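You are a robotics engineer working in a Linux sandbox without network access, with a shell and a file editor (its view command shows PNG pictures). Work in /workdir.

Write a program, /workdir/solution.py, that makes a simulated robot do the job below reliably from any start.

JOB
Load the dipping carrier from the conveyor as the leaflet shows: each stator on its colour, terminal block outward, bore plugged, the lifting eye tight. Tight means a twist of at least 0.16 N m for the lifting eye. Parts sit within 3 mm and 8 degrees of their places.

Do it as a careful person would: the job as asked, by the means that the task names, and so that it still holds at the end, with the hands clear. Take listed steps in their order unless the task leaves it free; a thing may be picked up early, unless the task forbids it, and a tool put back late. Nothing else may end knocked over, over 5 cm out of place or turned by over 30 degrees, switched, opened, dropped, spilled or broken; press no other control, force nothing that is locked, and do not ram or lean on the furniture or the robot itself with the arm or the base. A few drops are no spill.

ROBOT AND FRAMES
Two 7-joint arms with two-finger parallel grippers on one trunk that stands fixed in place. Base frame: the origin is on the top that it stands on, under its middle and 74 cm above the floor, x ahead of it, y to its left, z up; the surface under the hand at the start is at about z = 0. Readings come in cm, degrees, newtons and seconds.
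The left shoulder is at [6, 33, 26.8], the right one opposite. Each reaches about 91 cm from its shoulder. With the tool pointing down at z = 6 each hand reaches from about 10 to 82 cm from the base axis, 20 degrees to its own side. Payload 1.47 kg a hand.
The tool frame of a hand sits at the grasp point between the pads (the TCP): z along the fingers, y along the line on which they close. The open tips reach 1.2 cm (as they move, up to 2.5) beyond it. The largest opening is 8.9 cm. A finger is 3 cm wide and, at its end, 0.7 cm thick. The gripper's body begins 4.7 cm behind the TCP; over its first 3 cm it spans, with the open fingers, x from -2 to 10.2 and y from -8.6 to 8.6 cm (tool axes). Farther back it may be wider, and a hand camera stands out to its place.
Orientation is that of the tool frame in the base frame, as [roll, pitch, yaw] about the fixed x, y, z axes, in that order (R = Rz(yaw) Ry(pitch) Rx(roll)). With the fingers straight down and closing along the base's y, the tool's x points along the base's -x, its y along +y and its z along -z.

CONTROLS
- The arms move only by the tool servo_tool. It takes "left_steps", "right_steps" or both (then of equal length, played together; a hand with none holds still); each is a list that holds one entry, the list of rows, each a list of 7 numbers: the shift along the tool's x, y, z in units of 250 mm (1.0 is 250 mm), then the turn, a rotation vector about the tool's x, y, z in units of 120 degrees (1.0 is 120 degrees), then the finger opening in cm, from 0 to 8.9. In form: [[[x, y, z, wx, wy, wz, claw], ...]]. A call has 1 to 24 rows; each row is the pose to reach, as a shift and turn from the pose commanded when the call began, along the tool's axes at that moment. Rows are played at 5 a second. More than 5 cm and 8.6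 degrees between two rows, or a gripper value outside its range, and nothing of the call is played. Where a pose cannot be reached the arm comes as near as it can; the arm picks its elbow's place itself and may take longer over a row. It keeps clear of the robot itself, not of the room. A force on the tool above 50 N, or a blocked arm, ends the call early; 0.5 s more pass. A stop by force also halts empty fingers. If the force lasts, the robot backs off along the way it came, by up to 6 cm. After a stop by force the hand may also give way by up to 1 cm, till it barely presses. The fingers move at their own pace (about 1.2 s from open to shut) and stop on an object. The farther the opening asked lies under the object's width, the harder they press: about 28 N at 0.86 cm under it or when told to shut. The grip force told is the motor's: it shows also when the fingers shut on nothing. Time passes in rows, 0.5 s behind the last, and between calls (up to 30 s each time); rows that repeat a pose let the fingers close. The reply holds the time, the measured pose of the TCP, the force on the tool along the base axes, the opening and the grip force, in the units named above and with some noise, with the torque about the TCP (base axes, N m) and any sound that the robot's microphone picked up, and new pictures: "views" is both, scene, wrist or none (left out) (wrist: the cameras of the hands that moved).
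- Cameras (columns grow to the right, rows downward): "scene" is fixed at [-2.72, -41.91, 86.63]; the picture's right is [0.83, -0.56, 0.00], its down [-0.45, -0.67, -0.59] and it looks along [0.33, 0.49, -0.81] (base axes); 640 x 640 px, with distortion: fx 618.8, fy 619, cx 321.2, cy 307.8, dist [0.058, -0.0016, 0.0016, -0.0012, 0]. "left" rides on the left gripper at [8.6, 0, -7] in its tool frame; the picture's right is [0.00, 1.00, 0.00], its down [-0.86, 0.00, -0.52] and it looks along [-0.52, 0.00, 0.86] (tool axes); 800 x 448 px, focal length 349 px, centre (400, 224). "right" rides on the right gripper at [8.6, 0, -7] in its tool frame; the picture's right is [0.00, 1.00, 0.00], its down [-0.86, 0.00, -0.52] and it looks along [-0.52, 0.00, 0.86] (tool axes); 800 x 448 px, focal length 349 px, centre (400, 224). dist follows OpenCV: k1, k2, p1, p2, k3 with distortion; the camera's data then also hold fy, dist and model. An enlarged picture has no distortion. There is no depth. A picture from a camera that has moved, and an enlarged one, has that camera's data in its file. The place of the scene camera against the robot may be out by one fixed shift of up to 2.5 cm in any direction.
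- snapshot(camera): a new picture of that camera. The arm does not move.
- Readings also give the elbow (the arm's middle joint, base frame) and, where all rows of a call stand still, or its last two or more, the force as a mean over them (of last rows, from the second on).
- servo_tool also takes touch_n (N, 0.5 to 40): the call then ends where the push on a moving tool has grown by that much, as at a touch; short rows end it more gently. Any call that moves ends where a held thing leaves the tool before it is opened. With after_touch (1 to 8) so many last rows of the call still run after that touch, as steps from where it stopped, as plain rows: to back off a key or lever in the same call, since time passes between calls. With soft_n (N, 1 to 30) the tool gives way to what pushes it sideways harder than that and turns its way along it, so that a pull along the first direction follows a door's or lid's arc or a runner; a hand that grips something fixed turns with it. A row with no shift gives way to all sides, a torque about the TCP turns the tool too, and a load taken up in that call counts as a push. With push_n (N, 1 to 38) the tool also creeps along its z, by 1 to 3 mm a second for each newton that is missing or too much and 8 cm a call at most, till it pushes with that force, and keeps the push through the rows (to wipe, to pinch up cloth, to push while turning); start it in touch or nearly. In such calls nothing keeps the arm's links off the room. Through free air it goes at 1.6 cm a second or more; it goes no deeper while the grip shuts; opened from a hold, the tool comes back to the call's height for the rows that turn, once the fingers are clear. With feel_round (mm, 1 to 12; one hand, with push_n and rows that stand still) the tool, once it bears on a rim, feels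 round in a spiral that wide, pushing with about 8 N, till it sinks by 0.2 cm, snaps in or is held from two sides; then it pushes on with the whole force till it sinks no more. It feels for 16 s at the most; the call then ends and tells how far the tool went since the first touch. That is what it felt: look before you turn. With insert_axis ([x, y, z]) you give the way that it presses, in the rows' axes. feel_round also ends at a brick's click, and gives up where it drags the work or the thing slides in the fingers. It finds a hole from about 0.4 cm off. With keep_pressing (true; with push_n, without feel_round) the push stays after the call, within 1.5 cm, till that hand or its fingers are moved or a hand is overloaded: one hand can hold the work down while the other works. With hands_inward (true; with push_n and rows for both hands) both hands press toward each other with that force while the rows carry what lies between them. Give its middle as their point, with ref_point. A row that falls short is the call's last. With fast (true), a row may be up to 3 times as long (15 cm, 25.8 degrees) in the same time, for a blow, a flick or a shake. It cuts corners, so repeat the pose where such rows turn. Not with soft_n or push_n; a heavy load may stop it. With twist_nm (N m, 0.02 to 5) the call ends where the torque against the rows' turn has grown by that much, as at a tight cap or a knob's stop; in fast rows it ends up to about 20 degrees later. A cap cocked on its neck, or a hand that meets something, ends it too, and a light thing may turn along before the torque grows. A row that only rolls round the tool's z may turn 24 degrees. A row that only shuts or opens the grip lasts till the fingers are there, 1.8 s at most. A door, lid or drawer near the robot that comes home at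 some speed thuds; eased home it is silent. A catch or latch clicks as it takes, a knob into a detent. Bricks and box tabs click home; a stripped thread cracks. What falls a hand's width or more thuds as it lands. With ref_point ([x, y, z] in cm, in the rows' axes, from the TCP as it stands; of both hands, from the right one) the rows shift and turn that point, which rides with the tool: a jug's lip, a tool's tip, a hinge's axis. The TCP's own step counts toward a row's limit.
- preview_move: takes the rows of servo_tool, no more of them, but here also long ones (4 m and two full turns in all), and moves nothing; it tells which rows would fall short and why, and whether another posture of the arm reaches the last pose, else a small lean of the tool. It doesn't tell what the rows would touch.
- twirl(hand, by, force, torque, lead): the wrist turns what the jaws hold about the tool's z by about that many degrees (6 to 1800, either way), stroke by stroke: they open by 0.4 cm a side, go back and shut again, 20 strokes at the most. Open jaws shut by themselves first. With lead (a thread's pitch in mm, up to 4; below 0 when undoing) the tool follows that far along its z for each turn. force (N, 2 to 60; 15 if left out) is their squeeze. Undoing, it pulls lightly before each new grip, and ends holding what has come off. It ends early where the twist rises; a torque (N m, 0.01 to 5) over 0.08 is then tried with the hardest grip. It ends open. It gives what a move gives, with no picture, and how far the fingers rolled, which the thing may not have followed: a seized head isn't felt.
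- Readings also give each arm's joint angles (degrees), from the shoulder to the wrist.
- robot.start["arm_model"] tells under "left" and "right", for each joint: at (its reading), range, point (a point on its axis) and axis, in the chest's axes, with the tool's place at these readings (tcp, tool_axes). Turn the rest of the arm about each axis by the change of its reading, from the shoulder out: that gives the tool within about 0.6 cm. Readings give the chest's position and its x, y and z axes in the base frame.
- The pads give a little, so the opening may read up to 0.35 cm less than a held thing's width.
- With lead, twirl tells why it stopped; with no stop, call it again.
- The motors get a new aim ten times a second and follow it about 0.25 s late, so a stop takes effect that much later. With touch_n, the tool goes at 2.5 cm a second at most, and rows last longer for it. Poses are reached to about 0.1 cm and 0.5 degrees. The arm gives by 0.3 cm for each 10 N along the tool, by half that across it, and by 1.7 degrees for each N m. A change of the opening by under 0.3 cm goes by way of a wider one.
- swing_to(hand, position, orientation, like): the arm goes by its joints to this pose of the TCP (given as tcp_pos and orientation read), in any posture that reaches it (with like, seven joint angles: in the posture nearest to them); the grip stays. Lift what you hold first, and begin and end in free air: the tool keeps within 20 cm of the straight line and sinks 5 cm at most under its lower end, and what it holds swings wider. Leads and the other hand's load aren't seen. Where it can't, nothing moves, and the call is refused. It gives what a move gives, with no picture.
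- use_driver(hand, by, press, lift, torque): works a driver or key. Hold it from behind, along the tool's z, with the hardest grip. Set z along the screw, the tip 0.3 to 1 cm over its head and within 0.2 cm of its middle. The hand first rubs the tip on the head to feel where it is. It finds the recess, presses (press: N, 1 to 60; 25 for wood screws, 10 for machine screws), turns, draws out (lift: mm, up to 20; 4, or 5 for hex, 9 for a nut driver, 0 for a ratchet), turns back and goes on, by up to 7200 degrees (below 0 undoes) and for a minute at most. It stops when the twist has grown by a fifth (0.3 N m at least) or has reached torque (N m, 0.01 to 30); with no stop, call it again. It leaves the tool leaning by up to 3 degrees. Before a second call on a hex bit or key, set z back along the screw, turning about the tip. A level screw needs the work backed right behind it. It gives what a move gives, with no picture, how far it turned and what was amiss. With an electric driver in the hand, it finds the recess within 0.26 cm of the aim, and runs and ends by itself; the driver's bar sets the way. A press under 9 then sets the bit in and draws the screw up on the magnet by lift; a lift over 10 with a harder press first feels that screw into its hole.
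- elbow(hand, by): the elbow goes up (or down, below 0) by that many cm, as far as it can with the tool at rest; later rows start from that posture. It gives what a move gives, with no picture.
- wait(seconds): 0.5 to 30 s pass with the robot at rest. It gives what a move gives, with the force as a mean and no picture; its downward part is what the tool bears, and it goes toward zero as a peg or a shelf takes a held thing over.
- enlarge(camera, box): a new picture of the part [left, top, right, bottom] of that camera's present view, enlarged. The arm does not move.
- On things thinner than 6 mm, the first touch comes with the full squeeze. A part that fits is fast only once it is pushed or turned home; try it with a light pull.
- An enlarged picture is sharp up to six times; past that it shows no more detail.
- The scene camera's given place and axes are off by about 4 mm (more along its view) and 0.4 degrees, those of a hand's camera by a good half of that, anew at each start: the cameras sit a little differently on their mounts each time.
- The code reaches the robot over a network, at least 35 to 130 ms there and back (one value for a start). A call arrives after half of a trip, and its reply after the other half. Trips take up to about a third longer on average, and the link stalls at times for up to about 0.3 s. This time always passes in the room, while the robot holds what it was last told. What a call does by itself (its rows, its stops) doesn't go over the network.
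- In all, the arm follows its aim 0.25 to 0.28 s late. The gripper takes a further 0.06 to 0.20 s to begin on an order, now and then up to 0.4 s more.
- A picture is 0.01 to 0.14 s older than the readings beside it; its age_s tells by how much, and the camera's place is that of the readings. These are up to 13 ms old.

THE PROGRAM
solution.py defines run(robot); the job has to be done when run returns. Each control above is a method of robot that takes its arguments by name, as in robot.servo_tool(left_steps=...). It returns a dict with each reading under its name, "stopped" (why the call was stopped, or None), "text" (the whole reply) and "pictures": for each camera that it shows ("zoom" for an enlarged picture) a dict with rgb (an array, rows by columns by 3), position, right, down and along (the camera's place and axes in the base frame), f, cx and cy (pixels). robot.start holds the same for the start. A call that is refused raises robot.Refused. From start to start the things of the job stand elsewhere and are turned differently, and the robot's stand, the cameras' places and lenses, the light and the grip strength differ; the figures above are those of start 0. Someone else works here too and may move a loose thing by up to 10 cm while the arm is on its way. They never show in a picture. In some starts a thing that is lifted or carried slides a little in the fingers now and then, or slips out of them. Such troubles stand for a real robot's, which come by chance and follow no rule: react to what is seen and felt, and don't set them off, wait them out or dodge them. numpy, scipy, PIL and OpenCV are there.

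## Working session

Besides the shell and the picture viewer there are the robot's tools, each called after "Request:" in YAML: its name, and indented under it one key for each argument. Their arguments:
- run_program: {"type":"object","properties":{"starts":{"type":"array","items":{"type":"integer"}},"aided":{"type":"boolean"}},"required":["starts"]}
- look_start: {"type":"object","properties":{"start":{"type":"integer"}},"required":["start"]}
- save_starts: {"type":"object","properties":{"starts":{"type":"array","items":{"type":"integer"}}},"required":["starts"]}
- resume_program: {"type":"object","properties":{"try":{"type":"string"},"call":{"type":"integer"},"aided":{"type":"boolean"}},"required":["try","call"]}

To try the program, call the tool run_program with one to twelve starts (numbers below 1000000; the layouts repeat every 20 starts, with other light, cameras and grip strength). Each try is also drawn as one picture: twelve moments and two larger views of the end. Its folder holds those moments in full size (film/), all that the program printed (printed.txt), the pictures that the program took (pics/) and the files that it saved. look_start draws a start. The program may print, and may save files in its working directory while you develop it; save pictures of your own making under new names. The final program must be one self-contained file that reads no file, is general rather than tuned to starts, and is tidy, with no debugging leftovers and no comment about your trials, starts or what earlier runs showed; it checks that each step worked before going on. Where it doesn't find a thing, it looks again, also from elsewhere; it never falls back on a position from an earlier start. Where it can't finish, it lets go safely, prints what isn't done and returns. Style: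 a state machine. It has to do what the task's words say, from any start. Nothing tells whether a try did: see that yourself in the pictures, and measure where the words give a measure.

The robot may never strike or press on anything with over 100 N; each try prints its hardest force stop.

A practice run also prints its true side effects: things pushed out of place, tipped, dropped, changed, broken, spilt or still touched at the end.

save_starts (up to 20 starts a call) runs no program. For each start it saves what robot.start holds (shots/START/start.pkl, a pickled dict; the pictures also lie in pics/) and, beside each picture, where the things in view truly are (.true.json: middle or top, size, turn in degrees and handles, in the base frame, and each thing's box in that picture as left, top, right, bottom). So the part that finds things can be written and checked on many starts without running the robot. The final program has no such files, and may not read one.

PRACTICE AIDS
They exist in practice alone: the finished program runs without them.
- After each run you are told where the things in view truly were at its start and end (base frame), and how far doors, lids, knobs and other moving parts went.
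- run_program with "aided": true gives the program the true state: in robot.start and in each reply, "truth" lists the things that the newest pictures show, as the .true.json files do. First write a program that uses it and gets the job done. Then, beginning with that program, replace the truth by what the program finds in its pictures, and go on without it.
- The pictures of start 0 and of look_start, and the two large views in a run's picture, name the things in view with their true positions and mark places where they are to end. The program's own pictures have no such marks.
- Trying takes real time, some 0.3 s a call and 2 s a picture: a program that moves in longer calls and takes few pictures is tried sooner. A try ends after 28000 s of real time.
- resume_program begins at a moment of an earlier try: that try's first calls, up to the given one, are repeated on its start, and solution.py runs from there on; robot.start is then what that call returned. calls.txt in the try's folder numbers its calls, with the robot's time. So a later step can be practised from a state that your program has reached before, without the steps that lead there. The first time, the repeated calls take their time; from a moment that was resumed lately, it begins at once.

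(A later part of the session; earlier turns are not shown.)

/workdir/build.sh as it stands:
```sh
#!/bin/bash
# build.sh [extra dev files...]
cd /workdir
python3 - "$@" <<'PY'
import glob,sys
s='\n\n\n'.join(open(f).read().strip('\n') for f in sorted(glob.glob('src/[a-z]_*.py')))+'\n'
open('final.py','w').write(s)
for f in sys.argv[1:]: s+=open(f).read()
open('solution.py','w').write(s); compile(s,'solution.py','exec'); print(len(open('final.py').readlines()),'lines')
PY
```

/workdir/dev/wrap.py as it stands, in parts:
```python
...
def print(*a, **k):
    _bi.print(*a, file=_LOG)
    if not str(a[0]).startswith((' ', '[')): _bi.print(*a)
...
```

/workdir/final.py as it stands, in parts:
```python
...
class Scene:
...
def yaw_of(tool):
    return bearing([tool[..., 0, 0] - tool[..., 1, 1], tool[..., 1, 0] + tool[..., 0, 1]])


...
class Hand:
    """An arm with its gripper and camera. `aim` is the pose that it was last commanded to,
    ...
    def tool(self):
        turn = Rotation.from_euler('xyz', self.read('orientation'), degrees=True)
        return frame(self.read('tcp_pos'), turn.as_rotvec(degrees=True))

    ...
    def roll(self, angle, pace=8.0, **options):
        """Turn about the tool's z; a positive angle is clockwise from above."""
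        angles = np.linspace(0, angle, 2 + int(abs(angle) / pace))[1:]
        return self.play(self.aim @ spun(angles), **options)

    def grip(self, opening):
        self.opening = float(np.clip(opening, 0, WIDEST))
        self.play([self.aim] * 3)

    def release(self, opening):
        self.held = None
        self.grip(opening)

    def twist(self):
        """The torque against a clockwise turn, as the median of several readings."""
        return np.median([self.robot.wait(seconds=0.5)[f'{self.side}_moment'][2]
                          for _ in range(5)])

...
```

Request:
run_program:
  starts: [110,111,112,113,114,115,116,117,118,119]

```text
start 110: the program ran to its end; ended at 617 s after 352 calls; force stops 0; side effects: none; picture: runs/029_start110/film.png
truly, at the start (base frame, cm): blue-banded stator middle [35.0, 21.5, 9.4], turned 90.0 degrees; red-banded stator middle [35.0, 30.4, 9.4], turned -90.0 degrees; green-banded stator middle [35.0, 39.2, 9.4], turned 0.0 degrees; yellow-banded stator middle [35.0, 48.1, 9.4], turned -180.0 degrees; masking plug middle [13.4, -15.5, 3.6], turned -45.0 degrees; masking plug middle [36.8, -34.7, 3.6], turned -16.0 degrees; masking plug middle [32.9, -18.9, 3.6], turned -103.0 degrees; lifting eye middle [46.2, -23.9, 2.8], turned -120.0 degrees; leaflet middle [56.5, 11.5, 13.3], turned -92.0 degrees; small pallet middle [35.0, 21.5, 6.8], turned -90.0 degrees; dipping carrier middle [33.0, 0.0, 5.0], turned -90.0 degrees; small pallet middle [35.0, 30.4, 6.8], turned -90.0 degrees; small pallet middle [35.0, 39.2, 6.8], turned -90.0 degrees
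truly, at the end (base frame, cm): blue-banded stator middle [37.9, -4.8, 3.8], turned -45.0 degrees; red-banded stator middle [28.1, 4.8, 3.8], turned 135.0 degrees; green-banded stator middle [37.8, 4.9, 3.8], turned 45.0 degrees; yellow-banded stator middle [28.3, -4.8, 3.8], turned -136.0 degrees; masking plug middle [28.1, 4.8, 4.3], turned 8.0 degrees; masking plug middle [37.9, -4.8, 4.3], turned -167.0 degrees; masking plug middle [28.3, -4.9, 4.3], turned 31.0 degrees; masking plug middle [37.8, 4.8, 4.3], turned -89.0 degrees; lifting eye middle [33.0, 0.0, 11.6], turned -87.0 degrees; small pallet middle [35.0, 48.0, 6.8], turned -90.0 degrees; small pallet middle [35.0, 39.2, 6.8], turned -90.0 degrees; small pallet middle [35.0, 30.4, 6.8], turned -90.0 degrees; small pallet middle [35.0, 21.5, 6.8], turned -90.0 degrees
insert: the green stator has left the fingers
carry: the plug has left the fingers
The carrier is loaded.

start 111: the program ran to its end; ended at 558 s after 300 calls; force stops 0; side effects: none; picture: runs/029_start111/film.png
truly, at the start (base frame, cm): blue-banded stator middle [25.0, 26.5, 9.4], turned 90.0 degrees; red-banded stator middle [25.0, 35.3, 9.4], turned -90.0 degrees; green-banded stator middle [25.0, 44.2, 9.4], turned 0.0 degrees; yellow-banded stator middle [25.0, 53.1, 9.4], turned 180.0 degrees; masking plug middle [23.6, -20.6, 3.6], turned -90.0 degrees; masking plug middle [22.6, -13.5, 3.6], turned 18.0 degrees; masking plug middle [31.4, -33.5, 3.6], turned 116.0 degrees; masking plug middle [7.9, -24.5, 3.6], turned -62.0 degrees; lifting eye middle [16.9, -14.7, 2.8], turned -61.0 degrees; leaflet middle [54.4, 18.4, 13.3], turned -94.0 degrees; small pallet middle [25.0, 26.5, 6.8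], turned -90.0 degrees; small pallet middle [25.0, 35.3, 6.8], turned -90.0 degrees; dipping carrier middle [23.0, 5.0, 5.0], turned -90.0 degrees; small pallet middle [25.0, 44.2, 6.8], turned -90.0 degrees; small pallet middle [25.0, 53.1, 6.8], turned -90.0 degrees
truly, at the end (base frame, cm): blue-banded stator middle [27.8, 0.2, 3.8], turned -45.0 degrees; red-banded stator middle [18.3, 9.8, 3.8], turned 135.0 degrees; green-banded stator middle [27.9, 9.8, 3.8], turned 46.0 degrees; yellow-banded stator middle [18.2, 0.2, 3.8], turned -135.0 degrees; masking plug middle [18.3, 9.7, 4.3], turned 4.0 degrees; masking plug middle [27.8, 9.7, 4.3], turned 22.0 degrees; masking plug middle [18.2, 0.1, 4.3], turned 164.0 degrees; masking plug middle [27.8, 0.2, 4.3], turned 2.0 degrees; lifting eye middle [23.0, 5.0, 11.6], turned -84.0 degrees; small pallet middle [25.0, 53.0, 6.8], turned -90.0 degrees; small pallet middle [25.0, 44.2, 6.8], turned -90.0 degrees; small pallet middle [25.0, 35.3, 6.8], turned -90.0 degrees; small pallet middle [25.0, 26.5, 6.8], turned -90.0 degrees
The carrier is loaded.

start 112: the program ran to its end; ended at 691 s after 361 calls; force stops 0; side effects: none; picture: runs/029_start112/film.png
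truly, at the start (base frame, cm): blue-banded stator middle [35.0, 21.5, 9.4], turned 90.0 degrees; red-banded stator middle [35.0, 30.4, 9.4], turned -90.0 degrees; green-banded stator middle [35.0, 39.2, 9.4], turned 0.0 degrees; yellow-banded stator middle [35.0, 48.1, 9.4], turned -180.0 degrees; masking plug middle [16.0, -8.0, 3.6], turned 24.0 degrees; masking plug middle [26.9, -18.9, 3.6], turned -99.0 degrees; masking plug middle [31.2, -34.2, 3.6], turned -46.0 degrees; masking plug middle [37.5, -28.6, 3.6], turned -86.0 degrees; lifting eye middle [18.2, -31.7, 2.8], turned 83.0 degrees; small pallet middle [35.0, 21.5, 6.8], turned -90.0 degrees; small pallet middle [35.0, 30.4, 6.8], turned -90.0 degrees; leaflet middle [58.6, 5.7, 13.3], turned -82.0 degrees; dipping carrier middle [33.0, 0.0, 5.0], turned -90.0 degrees; small pallet middle [35.0, 39.2, 6.8], turned -90.0 degrees
truly, at the end (base frame, cm): blue-banded stator middle [37.6, -5.0, 3.8], turned -45.0 degrees; red-banded stator middle [28.0, 4.7, 3.8], turned 135.0 degrees; green-banded stator middle [37.6, 4.8, 3.8], turned 45.0 degrees; yellow-banded stator middle [28.0, -5.0, 3.8], turned -134.0 degrees; masking plug middle [37.5, 4.7, 4.3], turned -1.0 degrees; masking plug middle [27.9, 4.7, 4.3], turned 10.0 degrees; masking plug middle [37.6, -5.0, 4.3], turned -86.0 degrees; masking plug middle [27.9, -5.0, 4.3], turned -55.0 degrees; lifting eye middle [32.8, -0.1, 11.6], turned 90.0 degrees; small pallet middle [34.9, 48.0, 6.8], turned -90.0 degrees; small pallet middle [35.0, 39.2, 6.8], turned -90.0 degrees; small pallet middle [35.0, 30.4, 6.8], turned -90.0 degrees; small pallet middle [35.0, 21.5, 6.8], turned -90.0 degrees
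The yellow stator has slid in the fingers.
carry: the plug has left the fingers
The carrier is loaded.

start 113: the program ran to its end; ended at 599 s after 309 calls; force stops 0; side effects: none; picture: runs/029_start113/film.png
truly, at the start (base frame, cm): blue-banded stator middle [25.0, 26.5, 9.4], turned 90.0 degrees; red-banded stator middle [25.0, 35.4, 9.4], turned -90.0 degrees; green-banded stator middle [25.0, 44.2, 9.4], turned 0.0 degrees; yellow-banded stator middle [25.0, 53.1, 9.4], turned -180.0 degrees; masking plug middle [28.0, -27.1, 3.6], turned -123.0 degrees; masking plug middle [23.1, -17.1, 3.6], turned -158.0 degrees; masking plug middle [25.0, -37.7, 3.6], turned -177.0 degrees; masking plug middle [17.1, -23.2, 3.6], turned 46.0 degrees; lifting eye middle [40.4, -22.1, 2.8], turned 34.0 degrees; leaflet middle [50.6, 15.3, 13.3], turned -97.0 degrees; small pallet middle [25.0, 26.5, 6.8], turned -90.0 degrees; dipping carrier middle [23.0, 5.0, 5.0], turned -90.0 degrees; small pallet middle [25.0, 35.4, 6.8], turned -90.0 degrees; small pallet middle [25.0, 44.2, 6.8], turned -90.0 degrees
truly, at the end (base frame, cm): blue-banded stator middle [27.8, 0.1, 3.8], turned -45.0 degrees; red-banded stator middle [18.2, 9.8, 3.8], turned 135.0 degrees; green-banded stator middle [27.7, 9.8, 3.8], turned 45.0 degrees; yellow-banded stator middle [18.1, 0.2, 3.8], turned -136.0 degrees; masking plug middle [18.1, 0.2, 4.3], turned -87.0 degrees; masking plug middle [18.2, 9.7, 4.3], turned -63.0 degrees; masking plug middle [27.8, 0.2, 4.3], turned -35.0 degrees; masking plug middle [27.7, 9.7, 4.3], turned 53.0 degrees; lifting eye middle [23.0, 5.0, 11.6], turned 90.0 degrees; small pallet middle [24.9, 53.0, 6.8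], turned -90.0 degrees; small pallet middle [24.9, 44.2, 6.8], turned -90.0 degrees; small pallet middle [25.0, 35.4, 6.8], turned -90.0 degrees; small pallet middle [24.9, 26.6, 6.8], turned -90.0 degrees
The carrier is loaded.

start 114: the program ran to its end; ended at 693 s after 379 calls; force stops 0; side effects: none; picture: runs/029_start114/film.png
truly, at the start (base frame, cm): blue-banded stator middle [35.0, 11.5, 9.4], turned 90.0 degrees; red-banded stator middle [35.0, 20.4, 9.4], turned -90.0 degrees; green-banded stator middle [35.0, 29.2, 9.4], turned 0.0 degrees; yellow-banded stator middle [35.0, 38.1, 9.4], turned -180.0 degrees; masking plug middle [49.9, -31.6, 3.6], turned -172.0 degrees; masking plug middle [16.5, -37.2, 3.6], turned 166.0 degrees; masking plug middle [33.5, -26.0, 3.6], turned -140.0 degrees; masking plug middle [20.0, -26.1, 3.6], turned -64.0 degrees; lifting eye middle [26.5, -32.5, 2.8], turned -16.0 degrees; small pallet middle [35.0, 11.5, 6.8], turned -90.0 degrees; small pallet middle [35.0, 20.4, 6.8], turned -90.0 degrees; leaflet middle [64.9, -2.6, 13.3], turned -93.0 degrees; small pallet middle [35.0, 29.2, 6.8], turned -90.0 degrees; dipping carrier middle [33.0, -10.0, 5.0], turned -90.0 degrees; small pallet middle [35.0, 38.1, 6.8], turned -90.0 degrees
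truly, at the end (base frame, cm): blue-banded stator middle [37.8, -14.9, 3.8], turned -45.0 degrees; red-banded stator middle [28.3, -5.1, 3.8], turned 136.0 degrees; green-banded stator middle [37.8, -5.3, 3.8], turned 46.0 degrees; yellow-banded stator middle [28.3, -14.8, 3.8], turned -137.0 degrees; masking plug middle [28.3, -14.8, 4.3], turned -129.0 degrees; masking plug middle [37.8, -14.9, 4.3], turned 153.0 degrees; masking plug middle [28.2, -5.1, 4.3], turned -26.0 degrees; masking plug middle [37.8, -5.3, 4.3], turned -42.0 degrees; lifting eye middle [33.0, -10.0, 11.6], turned 93.0 degrees; small pallet middle [34.9, 38.0, 6.8], turned -90.0 degrees; small pallet middle [35.0, 29.2, 6.8], turned -90.0 degrees; small pallet middle [35.0, 20.4, 6.8], turned -90.0 degrees
The red stator has slid in the fingers.
The yellow stator has slid in the fingers.
insert: the yellow stator has left the fingers
pick: the plug has left the fingers
pick: the plug has left the fingers
The carrier is loaded.

start 115: the program ran to its end; ended at 590 s after 330 calls; force stops 0; side effects: none; picture: runs/029_start115/film.png
truly, at the start (base frame, cm): blue-banded stator middle [35.0, 21.5, 9.4], turned 90.0 degrees; red-banded stator middle [35.0, 30.4, 9.4], turned -90.0 degrees; green-banded stator middle [35.0, 39.2, 9.4], turned 0.0 degrees; yellow-banded stator middle [35.0, 48.1, 9.4], turned -180.0 degrees; masking plug middle [39.4, -16.5, 3.6], turned 143.0 degrees; masking plug middle [29.6, -21.3, 3.6], turned 151.0 degrees; masking plug middle [27.9, -34.8, 3.6], turned -113.0 degrees; masking plug middle [13.6, -15.0, 3.6], turned 108.0 degrees; lifting eye middle [22.0, -33.2, 2.8], turned -111.0 degrees; small pallet middle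 [35.0, 21.5, 6.8], turned -90.0 degrees; leaflet middle [61.5, 1.1, 13.3], turned -103.0 degrees; small pallet middle [35.0, 30.4, 6.8], turned -90.0 degrees; dipping carrier middle [33.0, 0.0, 5.0], turned -90.0 degrees; small pallet middle [35.0, 39.2, 6.8], turned -90.0 degrees; small pallet middle [35.0, 48.1, 6.8], turned -90.0 degrees
truly, at the end (base frame, cm): blue-banded stator middle [37.8, -4.9, 3.8], turned -45.0 degrees; red-banded stator middle [28.3, 4.8, 3.8], turned 134.0 degrees; green-banded stator middle [37.9, 4.9, 3.8], turned 45.0 degrees; yellow-banded stator middle [28.3, -4.9, 3.8], turned -135.0 degrees; masking plug middle [28.3, 4.8, 4.3], turned -101.0 degrees; masking plug middle [37.8, 4.8, 4.3], turned 164.0 degrees; masking plug middle [28.3, -4.9, 4.3], turned -64.0 degrees; masking plug middle [37.7, -4.8, 4.3], turned -7.0 degrees; lifting eye middle [33.0, 0.0, 11.6], turned -88.0 degrees; small pallet middle [34.9, 48.0, 6.8], turned -90.0 degrees; small pallet middle [34.9, 39.2, 6.8], turned -90.0 degrees; small pallet middle [35.0, 30.4, 6.8], turned -90.0 degrees; small pallet middle [35.0, 21.5, 6.8], turned -90.0 degrees
The carrier is loaded.

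start 116: the program ran to its end; ended at 650 s after 355 calls; force stops 0; side effects: none; picture: runs/029_start116/film.png
truly, at the start (base frame, cm): blue-banded stator middle [25.0, 21.5, 9.4], turned 90.0 degrees; red-banded stator middle [25.0, 30.4, 9.4], turned -90.0 degrees; green-banded stator middle [25.0, 39.2, 9.4], turned 0.0 degrees; yellow-banded stator middle [25.0, 48.1, 9.4], turned -180.0 degrees; masking plug middle [29.4, -21.8, 3.6], turned 14.0 degrees; masking plug middle [25.5, -15.2, 3.6], turned -140.0 degrees; masking plug middle [43.2, -15.5, 3.6], turned 138.0 degrees; masking plug middle [3.4, -20.3, 3.6], turned 115.0 degrees; lifting eye middle [16.8, -21.5, 2.8], turned -164.0 degrees; leaflet middle [50.6, 10.7, 13.3], turned -95.0 degrees; small pallet middle [25.0, 21.5, 6.8], turned -90.0 degrees; small pallet middle [25.0, 30.4, 6.8], turned -90.0 degrees; small pallet middle [25.0, 39.2, 6.8], turned -90.0 degrees; dipping carrier middle [23.0, 0.0, 5.0], turned -90.0 degrees; small pallet middle [25.0, 48.1, 6.8], turned -90.0 degrees
truly, at the end (base frame, cm): blue-banded stator middle [27.7, -4.8, 3.8], turned -44.0 degrees; red-banded stator middle [18.2, 4.9, 3.8], turned 135.0 degrees; green-banded stator middle [27.9, 4.7, 3.8], turned 45.0 degrees; yellow-banded stator middle [18.2, -4.7, 3.8], turned -134.0 degrees; masking plug middle [27.9, 4.7, 4.3], turned 38.0 degrees; masking plug middle [18.2, 4.8, 4.3], turned -55.0 degrees; masking plug middle [18.1, -4.7, 4.3], turned 98.0 degrees; masking plug middle [27.7, -4.8, 4.3], turned 179.0 degrees; lifting eye middle [23.0, 0.0, 11.6], turned -90.0 degrees; small pallet middle [24.9, 48.0, 6.8], turned -90.0 degrees; small pallet middle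 [24.9, 39.2, 6.8], turned -90.0 degrees; small pallet middle [25.0, 30.4, 6.8], turned -90.0 degrees; small pallet middle [24.9, 21.6, 6.8], turned -90.0 degrees
The carrier is loaded.

start 117: the program ran to its end; ended at 554 s after 301 calls; force stops 0; side effects: none; picture: runs/029_start117/film.png
truly, at the start (base frame, cm): blue-banded stator middle [35.0, 31.5, 9.4], turned 90.0 degrees; red-banded stator middle [35.0, 40.3, 9.4], turned -90.0 degrees; green-banded stator middle [35.0, 49.2, 9.4], turned 0.0 degrees; yellow-banded stator middle [35.0, 58.1, 9.4], turned 180.0 degrees; masking plug middle [31.4, -15.5, 3.6], turned 9.0 degrees; masking plug middle [56.2, -18.7, 3.6], turned 57.0 degrees; masking plug middle [13.3, -16.6, 3.6], turned -82.0 degrees; masking plug middle [19.1, -22.9, 3.6], turned -20.0 degrees; lifting eye middle [38.6, -7.2, 2.8], turned -59.0 degrees; small pallet middle [35.0, 31.5, 6.8], turned -90.0 degrees; small pallet middle [35.0, 40.3, 6.8], turned -90.0 degrees; leaflet middle [58.4, 16.2, 13.3], turned -93.0 degrees; dipping carrier middle [33.0, 10.0, 5.0], turned -90.0 degrees; small pallet middle [35.0, 49.2, 6.8], turned -90.0 degrees; small pallet middle [35.0, 58.1, 6.8], turned -90.0 degrees
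truly, at the end (base frame, cm): blue-banded stator middle [37.8, 5.2, 3.8], turned -45.0 degrees; red-banded stator middle [28.2, 14.8, 3.8], turned 135.0 degrees; green-banded stator middle [37.8, 14.8, 3.8], turned 45.0 degrees; yellow-banded stator middle [28.2, 5.2, 3.8], turned -135.0 degrees; masking plug middle [37.7, 14.7, 4.3], turned 15.0 degrees; masking plug middle [28.2, 5.1, 4.3], turned 86.0 degrees; masking plug middle [28.1, 14.8, 4.3], turned -6.0 degrees; masking plug middle [37.8, 5.2, 4.3], turned 74.0 degrees; lifting eye middle [33.0, 10.0, 11.6], turned -87.0 degrees; small pallet middle [34.9, 58.0, 6.8], turned -90.0 degrees; small pallet middle [35.0, 49.2, 6.8], turned -90.0 degrees; small pallet middle [35.0, 40.3, 6.8], turned -90.0 degrees; small pallet middle [35.0, 31.5, 6.8], turned -90.0 degrees
The carrier is loaded.

start 118: the program ran to its end; ended at 678 s after 369 calls; force stops 0; side effects: none; picture: runs/029_start118/film.png
truly, at the start (base frame, cm): blue-banded stator middle [35.0, 21.5, 9.4], turned 90.0 degrees; red-banded stator middle [35.0, 30.4, 9.4], turned -90.0 degrees; green-banded stator middle [35.0, 39.2, 9.4], turned 0.0 degrees; yellow-banded stator middle [35.0, 48.1, 9.4], turned -180.0 degrees; masking plug middle [20.5, -32.5, 3.6], turned -123.0 degrees; masking plug middle [41.4, -30.5, 3.6], turned 153.0 degrees; masking plug middle [52.9, -22.3, 3.6], turned -39.0 degrees; masking plug middle [24.7, -26.6, 3.6], turned 156.0 degrees; lifting eye middle [39.0, -22.4, 2.8], turned 1.0 degrees; small pallet middle [35.0, 21.5, 6.8], turned -90.0 degrees; leaflet middle [56.8, 12.3, 13.3], turned -93.0 degrees; small pallet middle [35.0, 30.4, 6.8], turned -90.0 degrees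; dipping carrier middle [33.0, 0.0, 5.0], turned -90.0 degrees; small pallet middle [35.0, 39.2, 6.8], turned -90.0 degrees
truly, at the end (base frame, cm): blue-banded stator middle [37.9, -4.9, 3.8], turned -45.0 degrees; red-banded stator middle [28.2, 4.8, 3.8], turned 135.0 degrees; green-banded stator middle [37.8, 4.8, 3.8], turned 44.0 degrees; yellow-banded stator middle [28.3, -4.8, 3.8], turned -135.0 degrees; masking plug middle [37.9, -4.9, 4.3], turned -165.0 degrees; masking plug middle [28.3, -4.8, 4.3], turned -167.0 degrees; masking plug middle [28.2, 4.8, 4.3], turned 81.0 degrees; masking plug middle [37.8, 4.8, 4.3], turned 177.0 degrees; lifting eye middle [33.0, 0.0, 11.6], turned 72.0 degrees; small pallet middle [35.0, 48.1, 6.8], turned -90.0 degrees; small pallet middle [35.0, 39.2, 6.8], turned -90.0 degrees; small pallet middle [35.0, 30.4, 6.8], turned -90.0 degrees; small pallet middle [35.0, 21.5, 6.8], turned -90.0 degrees
The green stator has not gone in.
The yellow stator has slid in the fingers.
The carrier is loaded.

start 119: the program ran to its end; ended at 577 s after 305 calls; force stops 0; side effects: none; picture: runs/029_start119/film.png
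truly, at the start (base frame, cm): blue-banded stator middle [35.0, 21.5, 9.4], turned 90.0 degrees; red-banded stator middle [35.0, 30.3, 9.4], turned -90.0 degrees; green-banded stator middle [35.0, 39.2, 9.4], turned 0.0 degrees; yellow-banded stator middle [35.0, 48.1, 9.4], turned 180.0 degrees; masking plug middle [19.7, 15.9, 3.6], turned 93.0 degrees; masking plug middle [11.3, -6.3, 3.6], turned -70.0 degrees; masking plug middle [12.2, -20.7, 3.6], turned 68.0 degrees; masking plug middle [30.7, -20.1, 3.6], turned -108.0 degrees; lifting eye middle [45.6, -16.5, 2.8], turned -62.0 degrees; small pallet middle [35.0, 30.3, 6.8], turned -90.0 degrees; small pallet middle [35.0, 21.5, 6.8], turned -90.0 degrees; small pallet middle [35.0, 39.2, 6.8], turned -90.0 degrees; dipping carrier middle [33.0, 0.0, 5.0], turned -90.0 degrees; small pallet middle [35.0, 48.1, 6.8], turned -90.0 degrees; leaflet middle [64.5, 10.9, 13.3], turned -85.0 degrees
truly, at the end (base frame, cm): blue-banded stator middle [37.8, -4.9, 3.8], turned -45.0 degrees; red-banded stator middle [28.2, 4.7, 3.8], turned 135.0 degrees; green-banded stator middle [37.9, 4.9, 3.8], turned 46.0 degrees; yellow-banded stator middle [28.2, -4.8, 3.8], turned -135.0 degrees; masking plug middle [37.8, -4.8, 4.3], turned 96.0 degrees; masking plug middle [28.2, 4.7, 4.3], turned -40.0 degrees; masking plug middle [28.2, -4.9, 4.3], turned 58.0 degrees; masking plug middle [38.0, 4.9, 4.3], turned -96.0 degrees; lifting eye middle [33.0, 0.0, 11.6], turned 93.0 degrees; small pallet middle [35.0, 48.0, 6.8], turned -90.0 degrees; small pallet middle [35.0, 39.2, 6.8], turned -90.0 degrees; small pallet middle [35.0, 30.3, 6.8], turned -90.0 degrees; small pallet middle [35.0, 21.5, 6.8], turned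 -90.0 degrees
The red stator has slid in the fingers.
The carrier is loaded.
```

```bash
cd /workdir && for d in runs/029_*; do echo $d $(grep wait $d/calls.txt | tail -1) waits $(grep -c wait $d/calls.txt); done; cat > dev/x_twist.py <<'EOF'


def run(robot):
    h = min((Hand(robot, s, Scene()) for s in ('right', 'left')), key=lambda h: h.tool[2, 3])
    print('released: width', h.width, 'twist', h.twist())
    h.grip(0)
    print('regripped: width', h.width, 'twist', h.twist(), 'yaw', round(yaw_of(h.tool), 1))
    for k in range(3):
        h.roll(1.5)
        print('twist', h.twist(), 'yaw', round(yaw_of(h.tool), 1))
    h.release(4)
EOF
./build.sh dev/x_twist.py
```

```text
runs/029_start110 339 591.6 s wait waits 15
runs/029_start111 287 532.6 s wait waits 5
runs/029_start112 348 664.4 s wait waits 15
runs/029_start113 296 571.7 s wait waits 15
runs/029_start114 366 668.4 s wait waits 15
runs/029_start115 317 565.2 s wait waits 15
runs/029_start116 342 624.9 s wait waits 15
runs/029_start117 288 527.6 s wait waits 10
runs/029_start118 356 653.3 s wait waits 15
runs/029_start119 292 551.6 s wait waits 10
1735 lines
```

View /workdir/runs/029_start118/film.png

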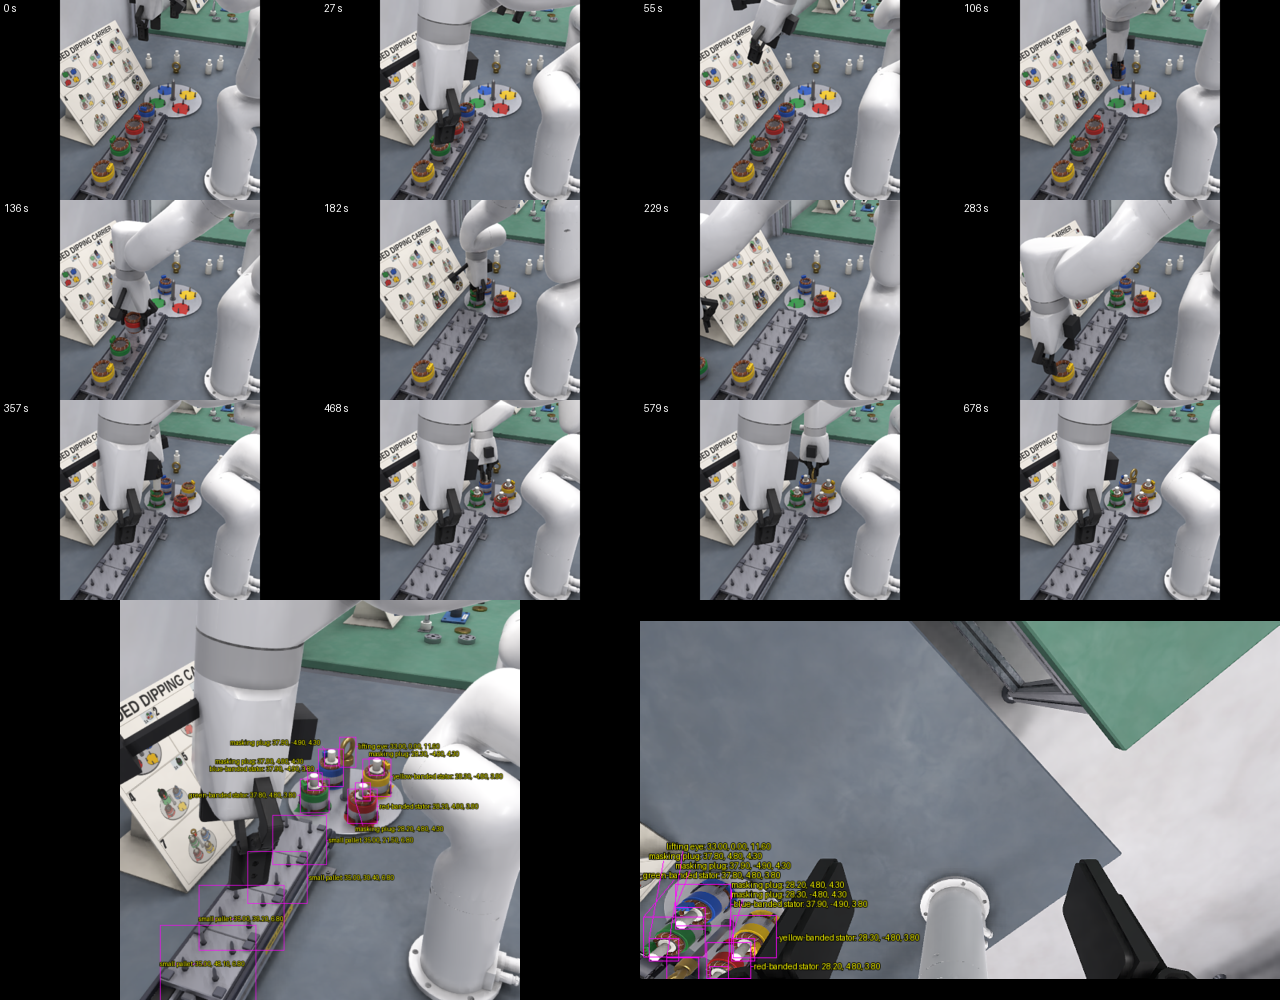

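Request:
resume_program:
  try: "029_start118"
  call: 357

```text
start 118: the program ran to its end; ended at 688 s after 30 calls; force stops 0; side effects: none; picture: runs/030_start118/film.png
truly, at the start (base frame, cm): blue-banded stator middle [35.0, 21.5, 9.4], turned 90.0 degrees; red-banded stator middle [35.0, 30.4, 9.4], turned -90.0 degrees; green-banded stator middle [35.0, 39.2, 9.4], turned 0.0 degrees; yellow-banded stator middle [35.0, 48.1, 9.4], turned -180.0 degrees; masking plug middle [20.5, -32.5, 3.6], turned -123.0 degrees; masking plug middle [41.4, -30.5, 3.6], turned 153.0 degrees; masking plug middle [52.9, -22.3, 3.6], turned -39.0 degrees; masking plug middle [24.7, -26.6, 3.6], turned 156.0 degrees; lifting eye middle [39.0, -22.4, 2.8], turned 1.0 degrees; small pallet middle [35.0, 21.5, 6.8], turned -90.0 degrees; leaflet middle [56.8, 12.3, 13.3], turned -93.0 degrees; small pallet middle [35.0, 30.4, 6.8], turned -90.0 degrees; dipping carrier middle [33.0, 0.0, 5.0], turned -90.0 degrees; small pallet middle [35.0, 39.2, 6.8], turned -90.0 degrees
truly, at the end (base frame, cm): blue-banded stator middle [37.9, -4.9, 3.8], turned -45.0 degrees; red-banded stator middle [28.2, 4.8, 3.8], turned 135.0 degrees; green-banded stator middle [37.8, 4.8, 3.8], turned 44.0 degrees; yellow-banded stator middle [28.3, -4.8, 3.8], turned -135.0 degrees; masking plug middle [37.9, -4.9, 4.3], turned -165.0 degrees; masking plug middle [28.3, -4.8, 4.3], turned -167.0 degrees; masking plug middle [28.2, 4.8, 4.3], turned 81.0 degrees; masking plug middle [37.8, 4.8, 4.3], turned 177.0 degrees; lifting eye middle [33.0, 0.0, 11.6], turned 68.0 degrees; dipping carrier middle [33.0, 0.0, 5.0], turned -90.0 degrees; small pallet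 middle [35.0, 21.5, 6.8], turned -90.0 degrees; leaflet middle [56.8, 12.3, 13.3], turned -93.0 degrees; small pallet middle [35.0, 48.1, 6.8], turned -90.0 degrees; small pallet middle [35.0, 30.4, 6.8], turned -90.0 degrees; small pallet middle [35.0, 39.2, 6.8], turned -90.0 degrees
released: width 2.05 twist 0.0
regripped: width 0.91 twist 0.2 yaw 71.6
twist 0.25 yaw 70.3
twist 0.28 yaw 68.8
twist 0.3 yaw 67.5
```

Request:
resume_program:
  try: "029_start111"
  call: 288

```text
start 111: the program ran to its end; ended at 567 s after 30 calls; force stops 0; side effects: none; picture: runs/031_start111/film.png
truly, at the start (base frame, cm): blue-banded stator middle [25.0, 26.5, 9.4], turned 90.0 degrees; red-banded stator middle [25.0, 35.3, 9.4], turned -90.0 degrees; green-banded stator middle [25.0, 44.2, 9.4], turned 0.0 degrees; yellow-banded stator middle [25.0, 53.1, 9.4], turned 180.0 degrees; masking plug middle [23.6, -20.6, 3.6], turned -90.0 degrees; masking plug middle [22.6, -13.5, 3.6], turned 18.0 degrees; masking plug middle [31.4, -33.5, 3.6], turned 116.0 degrees; masking plug middle [7.9, -24.5, 3.6], turned -62.0 degrees; lifting eye middle [16.9, -14.7, 2.8], turned -61.0 degrees; leaflet middle [54.4, 18.4, 13.3], turned -94.0 degrees; small pallet middle [25.0, 26.5, 6.8], turned -90.0 degrees; small pallet middle [25.0, 35.3, 6.8], turned -90.0 degrees; dipping carrier middle [23.0, 5.0, 5.0], turned -90.0 degrees; small pallet middle [25.0, 44.2, 6.8], turned -90.0 degrees; small pallet middle [25.0, 53.1, 6.8], turned -90.0 degrees
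truly, at the end (base frame, cm): blue-banded stator middle [27.8, 0.2, 3.8], turned -45.0 degrees; red-banded stator middle [18.3, 9.8, 3.8], turned 135.0 degrees; green-banded stator middle [27.9, 9.8, 3.8], turned 46.0 degrees; yellow-banded stator middle [18.2, 0.2, 3.8], turned -135.0 degrees; masking plug middle [18.3, 9.7, 4.3], turned 4.0 degrees; masking plug middle [27.8, 9.7, 4.3], turned 22.0 degrees; masking plug middle [18.2, 0.1, 4.3], turned 164.0 degrees; masking plug middle [27.8, 0.2, 4.3], turned 2.0 degrees; lifting eye middle [23.0, 5.0, 11.6], turned -89.0 degrees; dipping carrier middle [23.0, 5.0, 5.0], turned -90.0 degrees; small pallet middle [25.0, 26.5, 6.8], turned -90.0 degrees; small pallet middle [25.0, 53.0, 6.8], turned -90.0 degrees; small pallet middle [25.0, 44.2, 6.8], turned -90.0 degrees; small pallet middle [25.0, 35.3, 6.8], turned -90.0 degrees; leaflet middle [54.4, 18.4, 13.3], turned -94.0 degrees
released: width 2.08 twist 0.0
regripped: width 0.9 twist 0.13 yaw 95.3
twist 0.21 yaw 94.2
twist 0.27 yaw 92.8
twist 0.27 yaw 91.2
```

```bash
cd /workdir && ./build.sh && cmp solution.py dev/final_029.py && echo clean
```

```text
1735 lines
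clean
```

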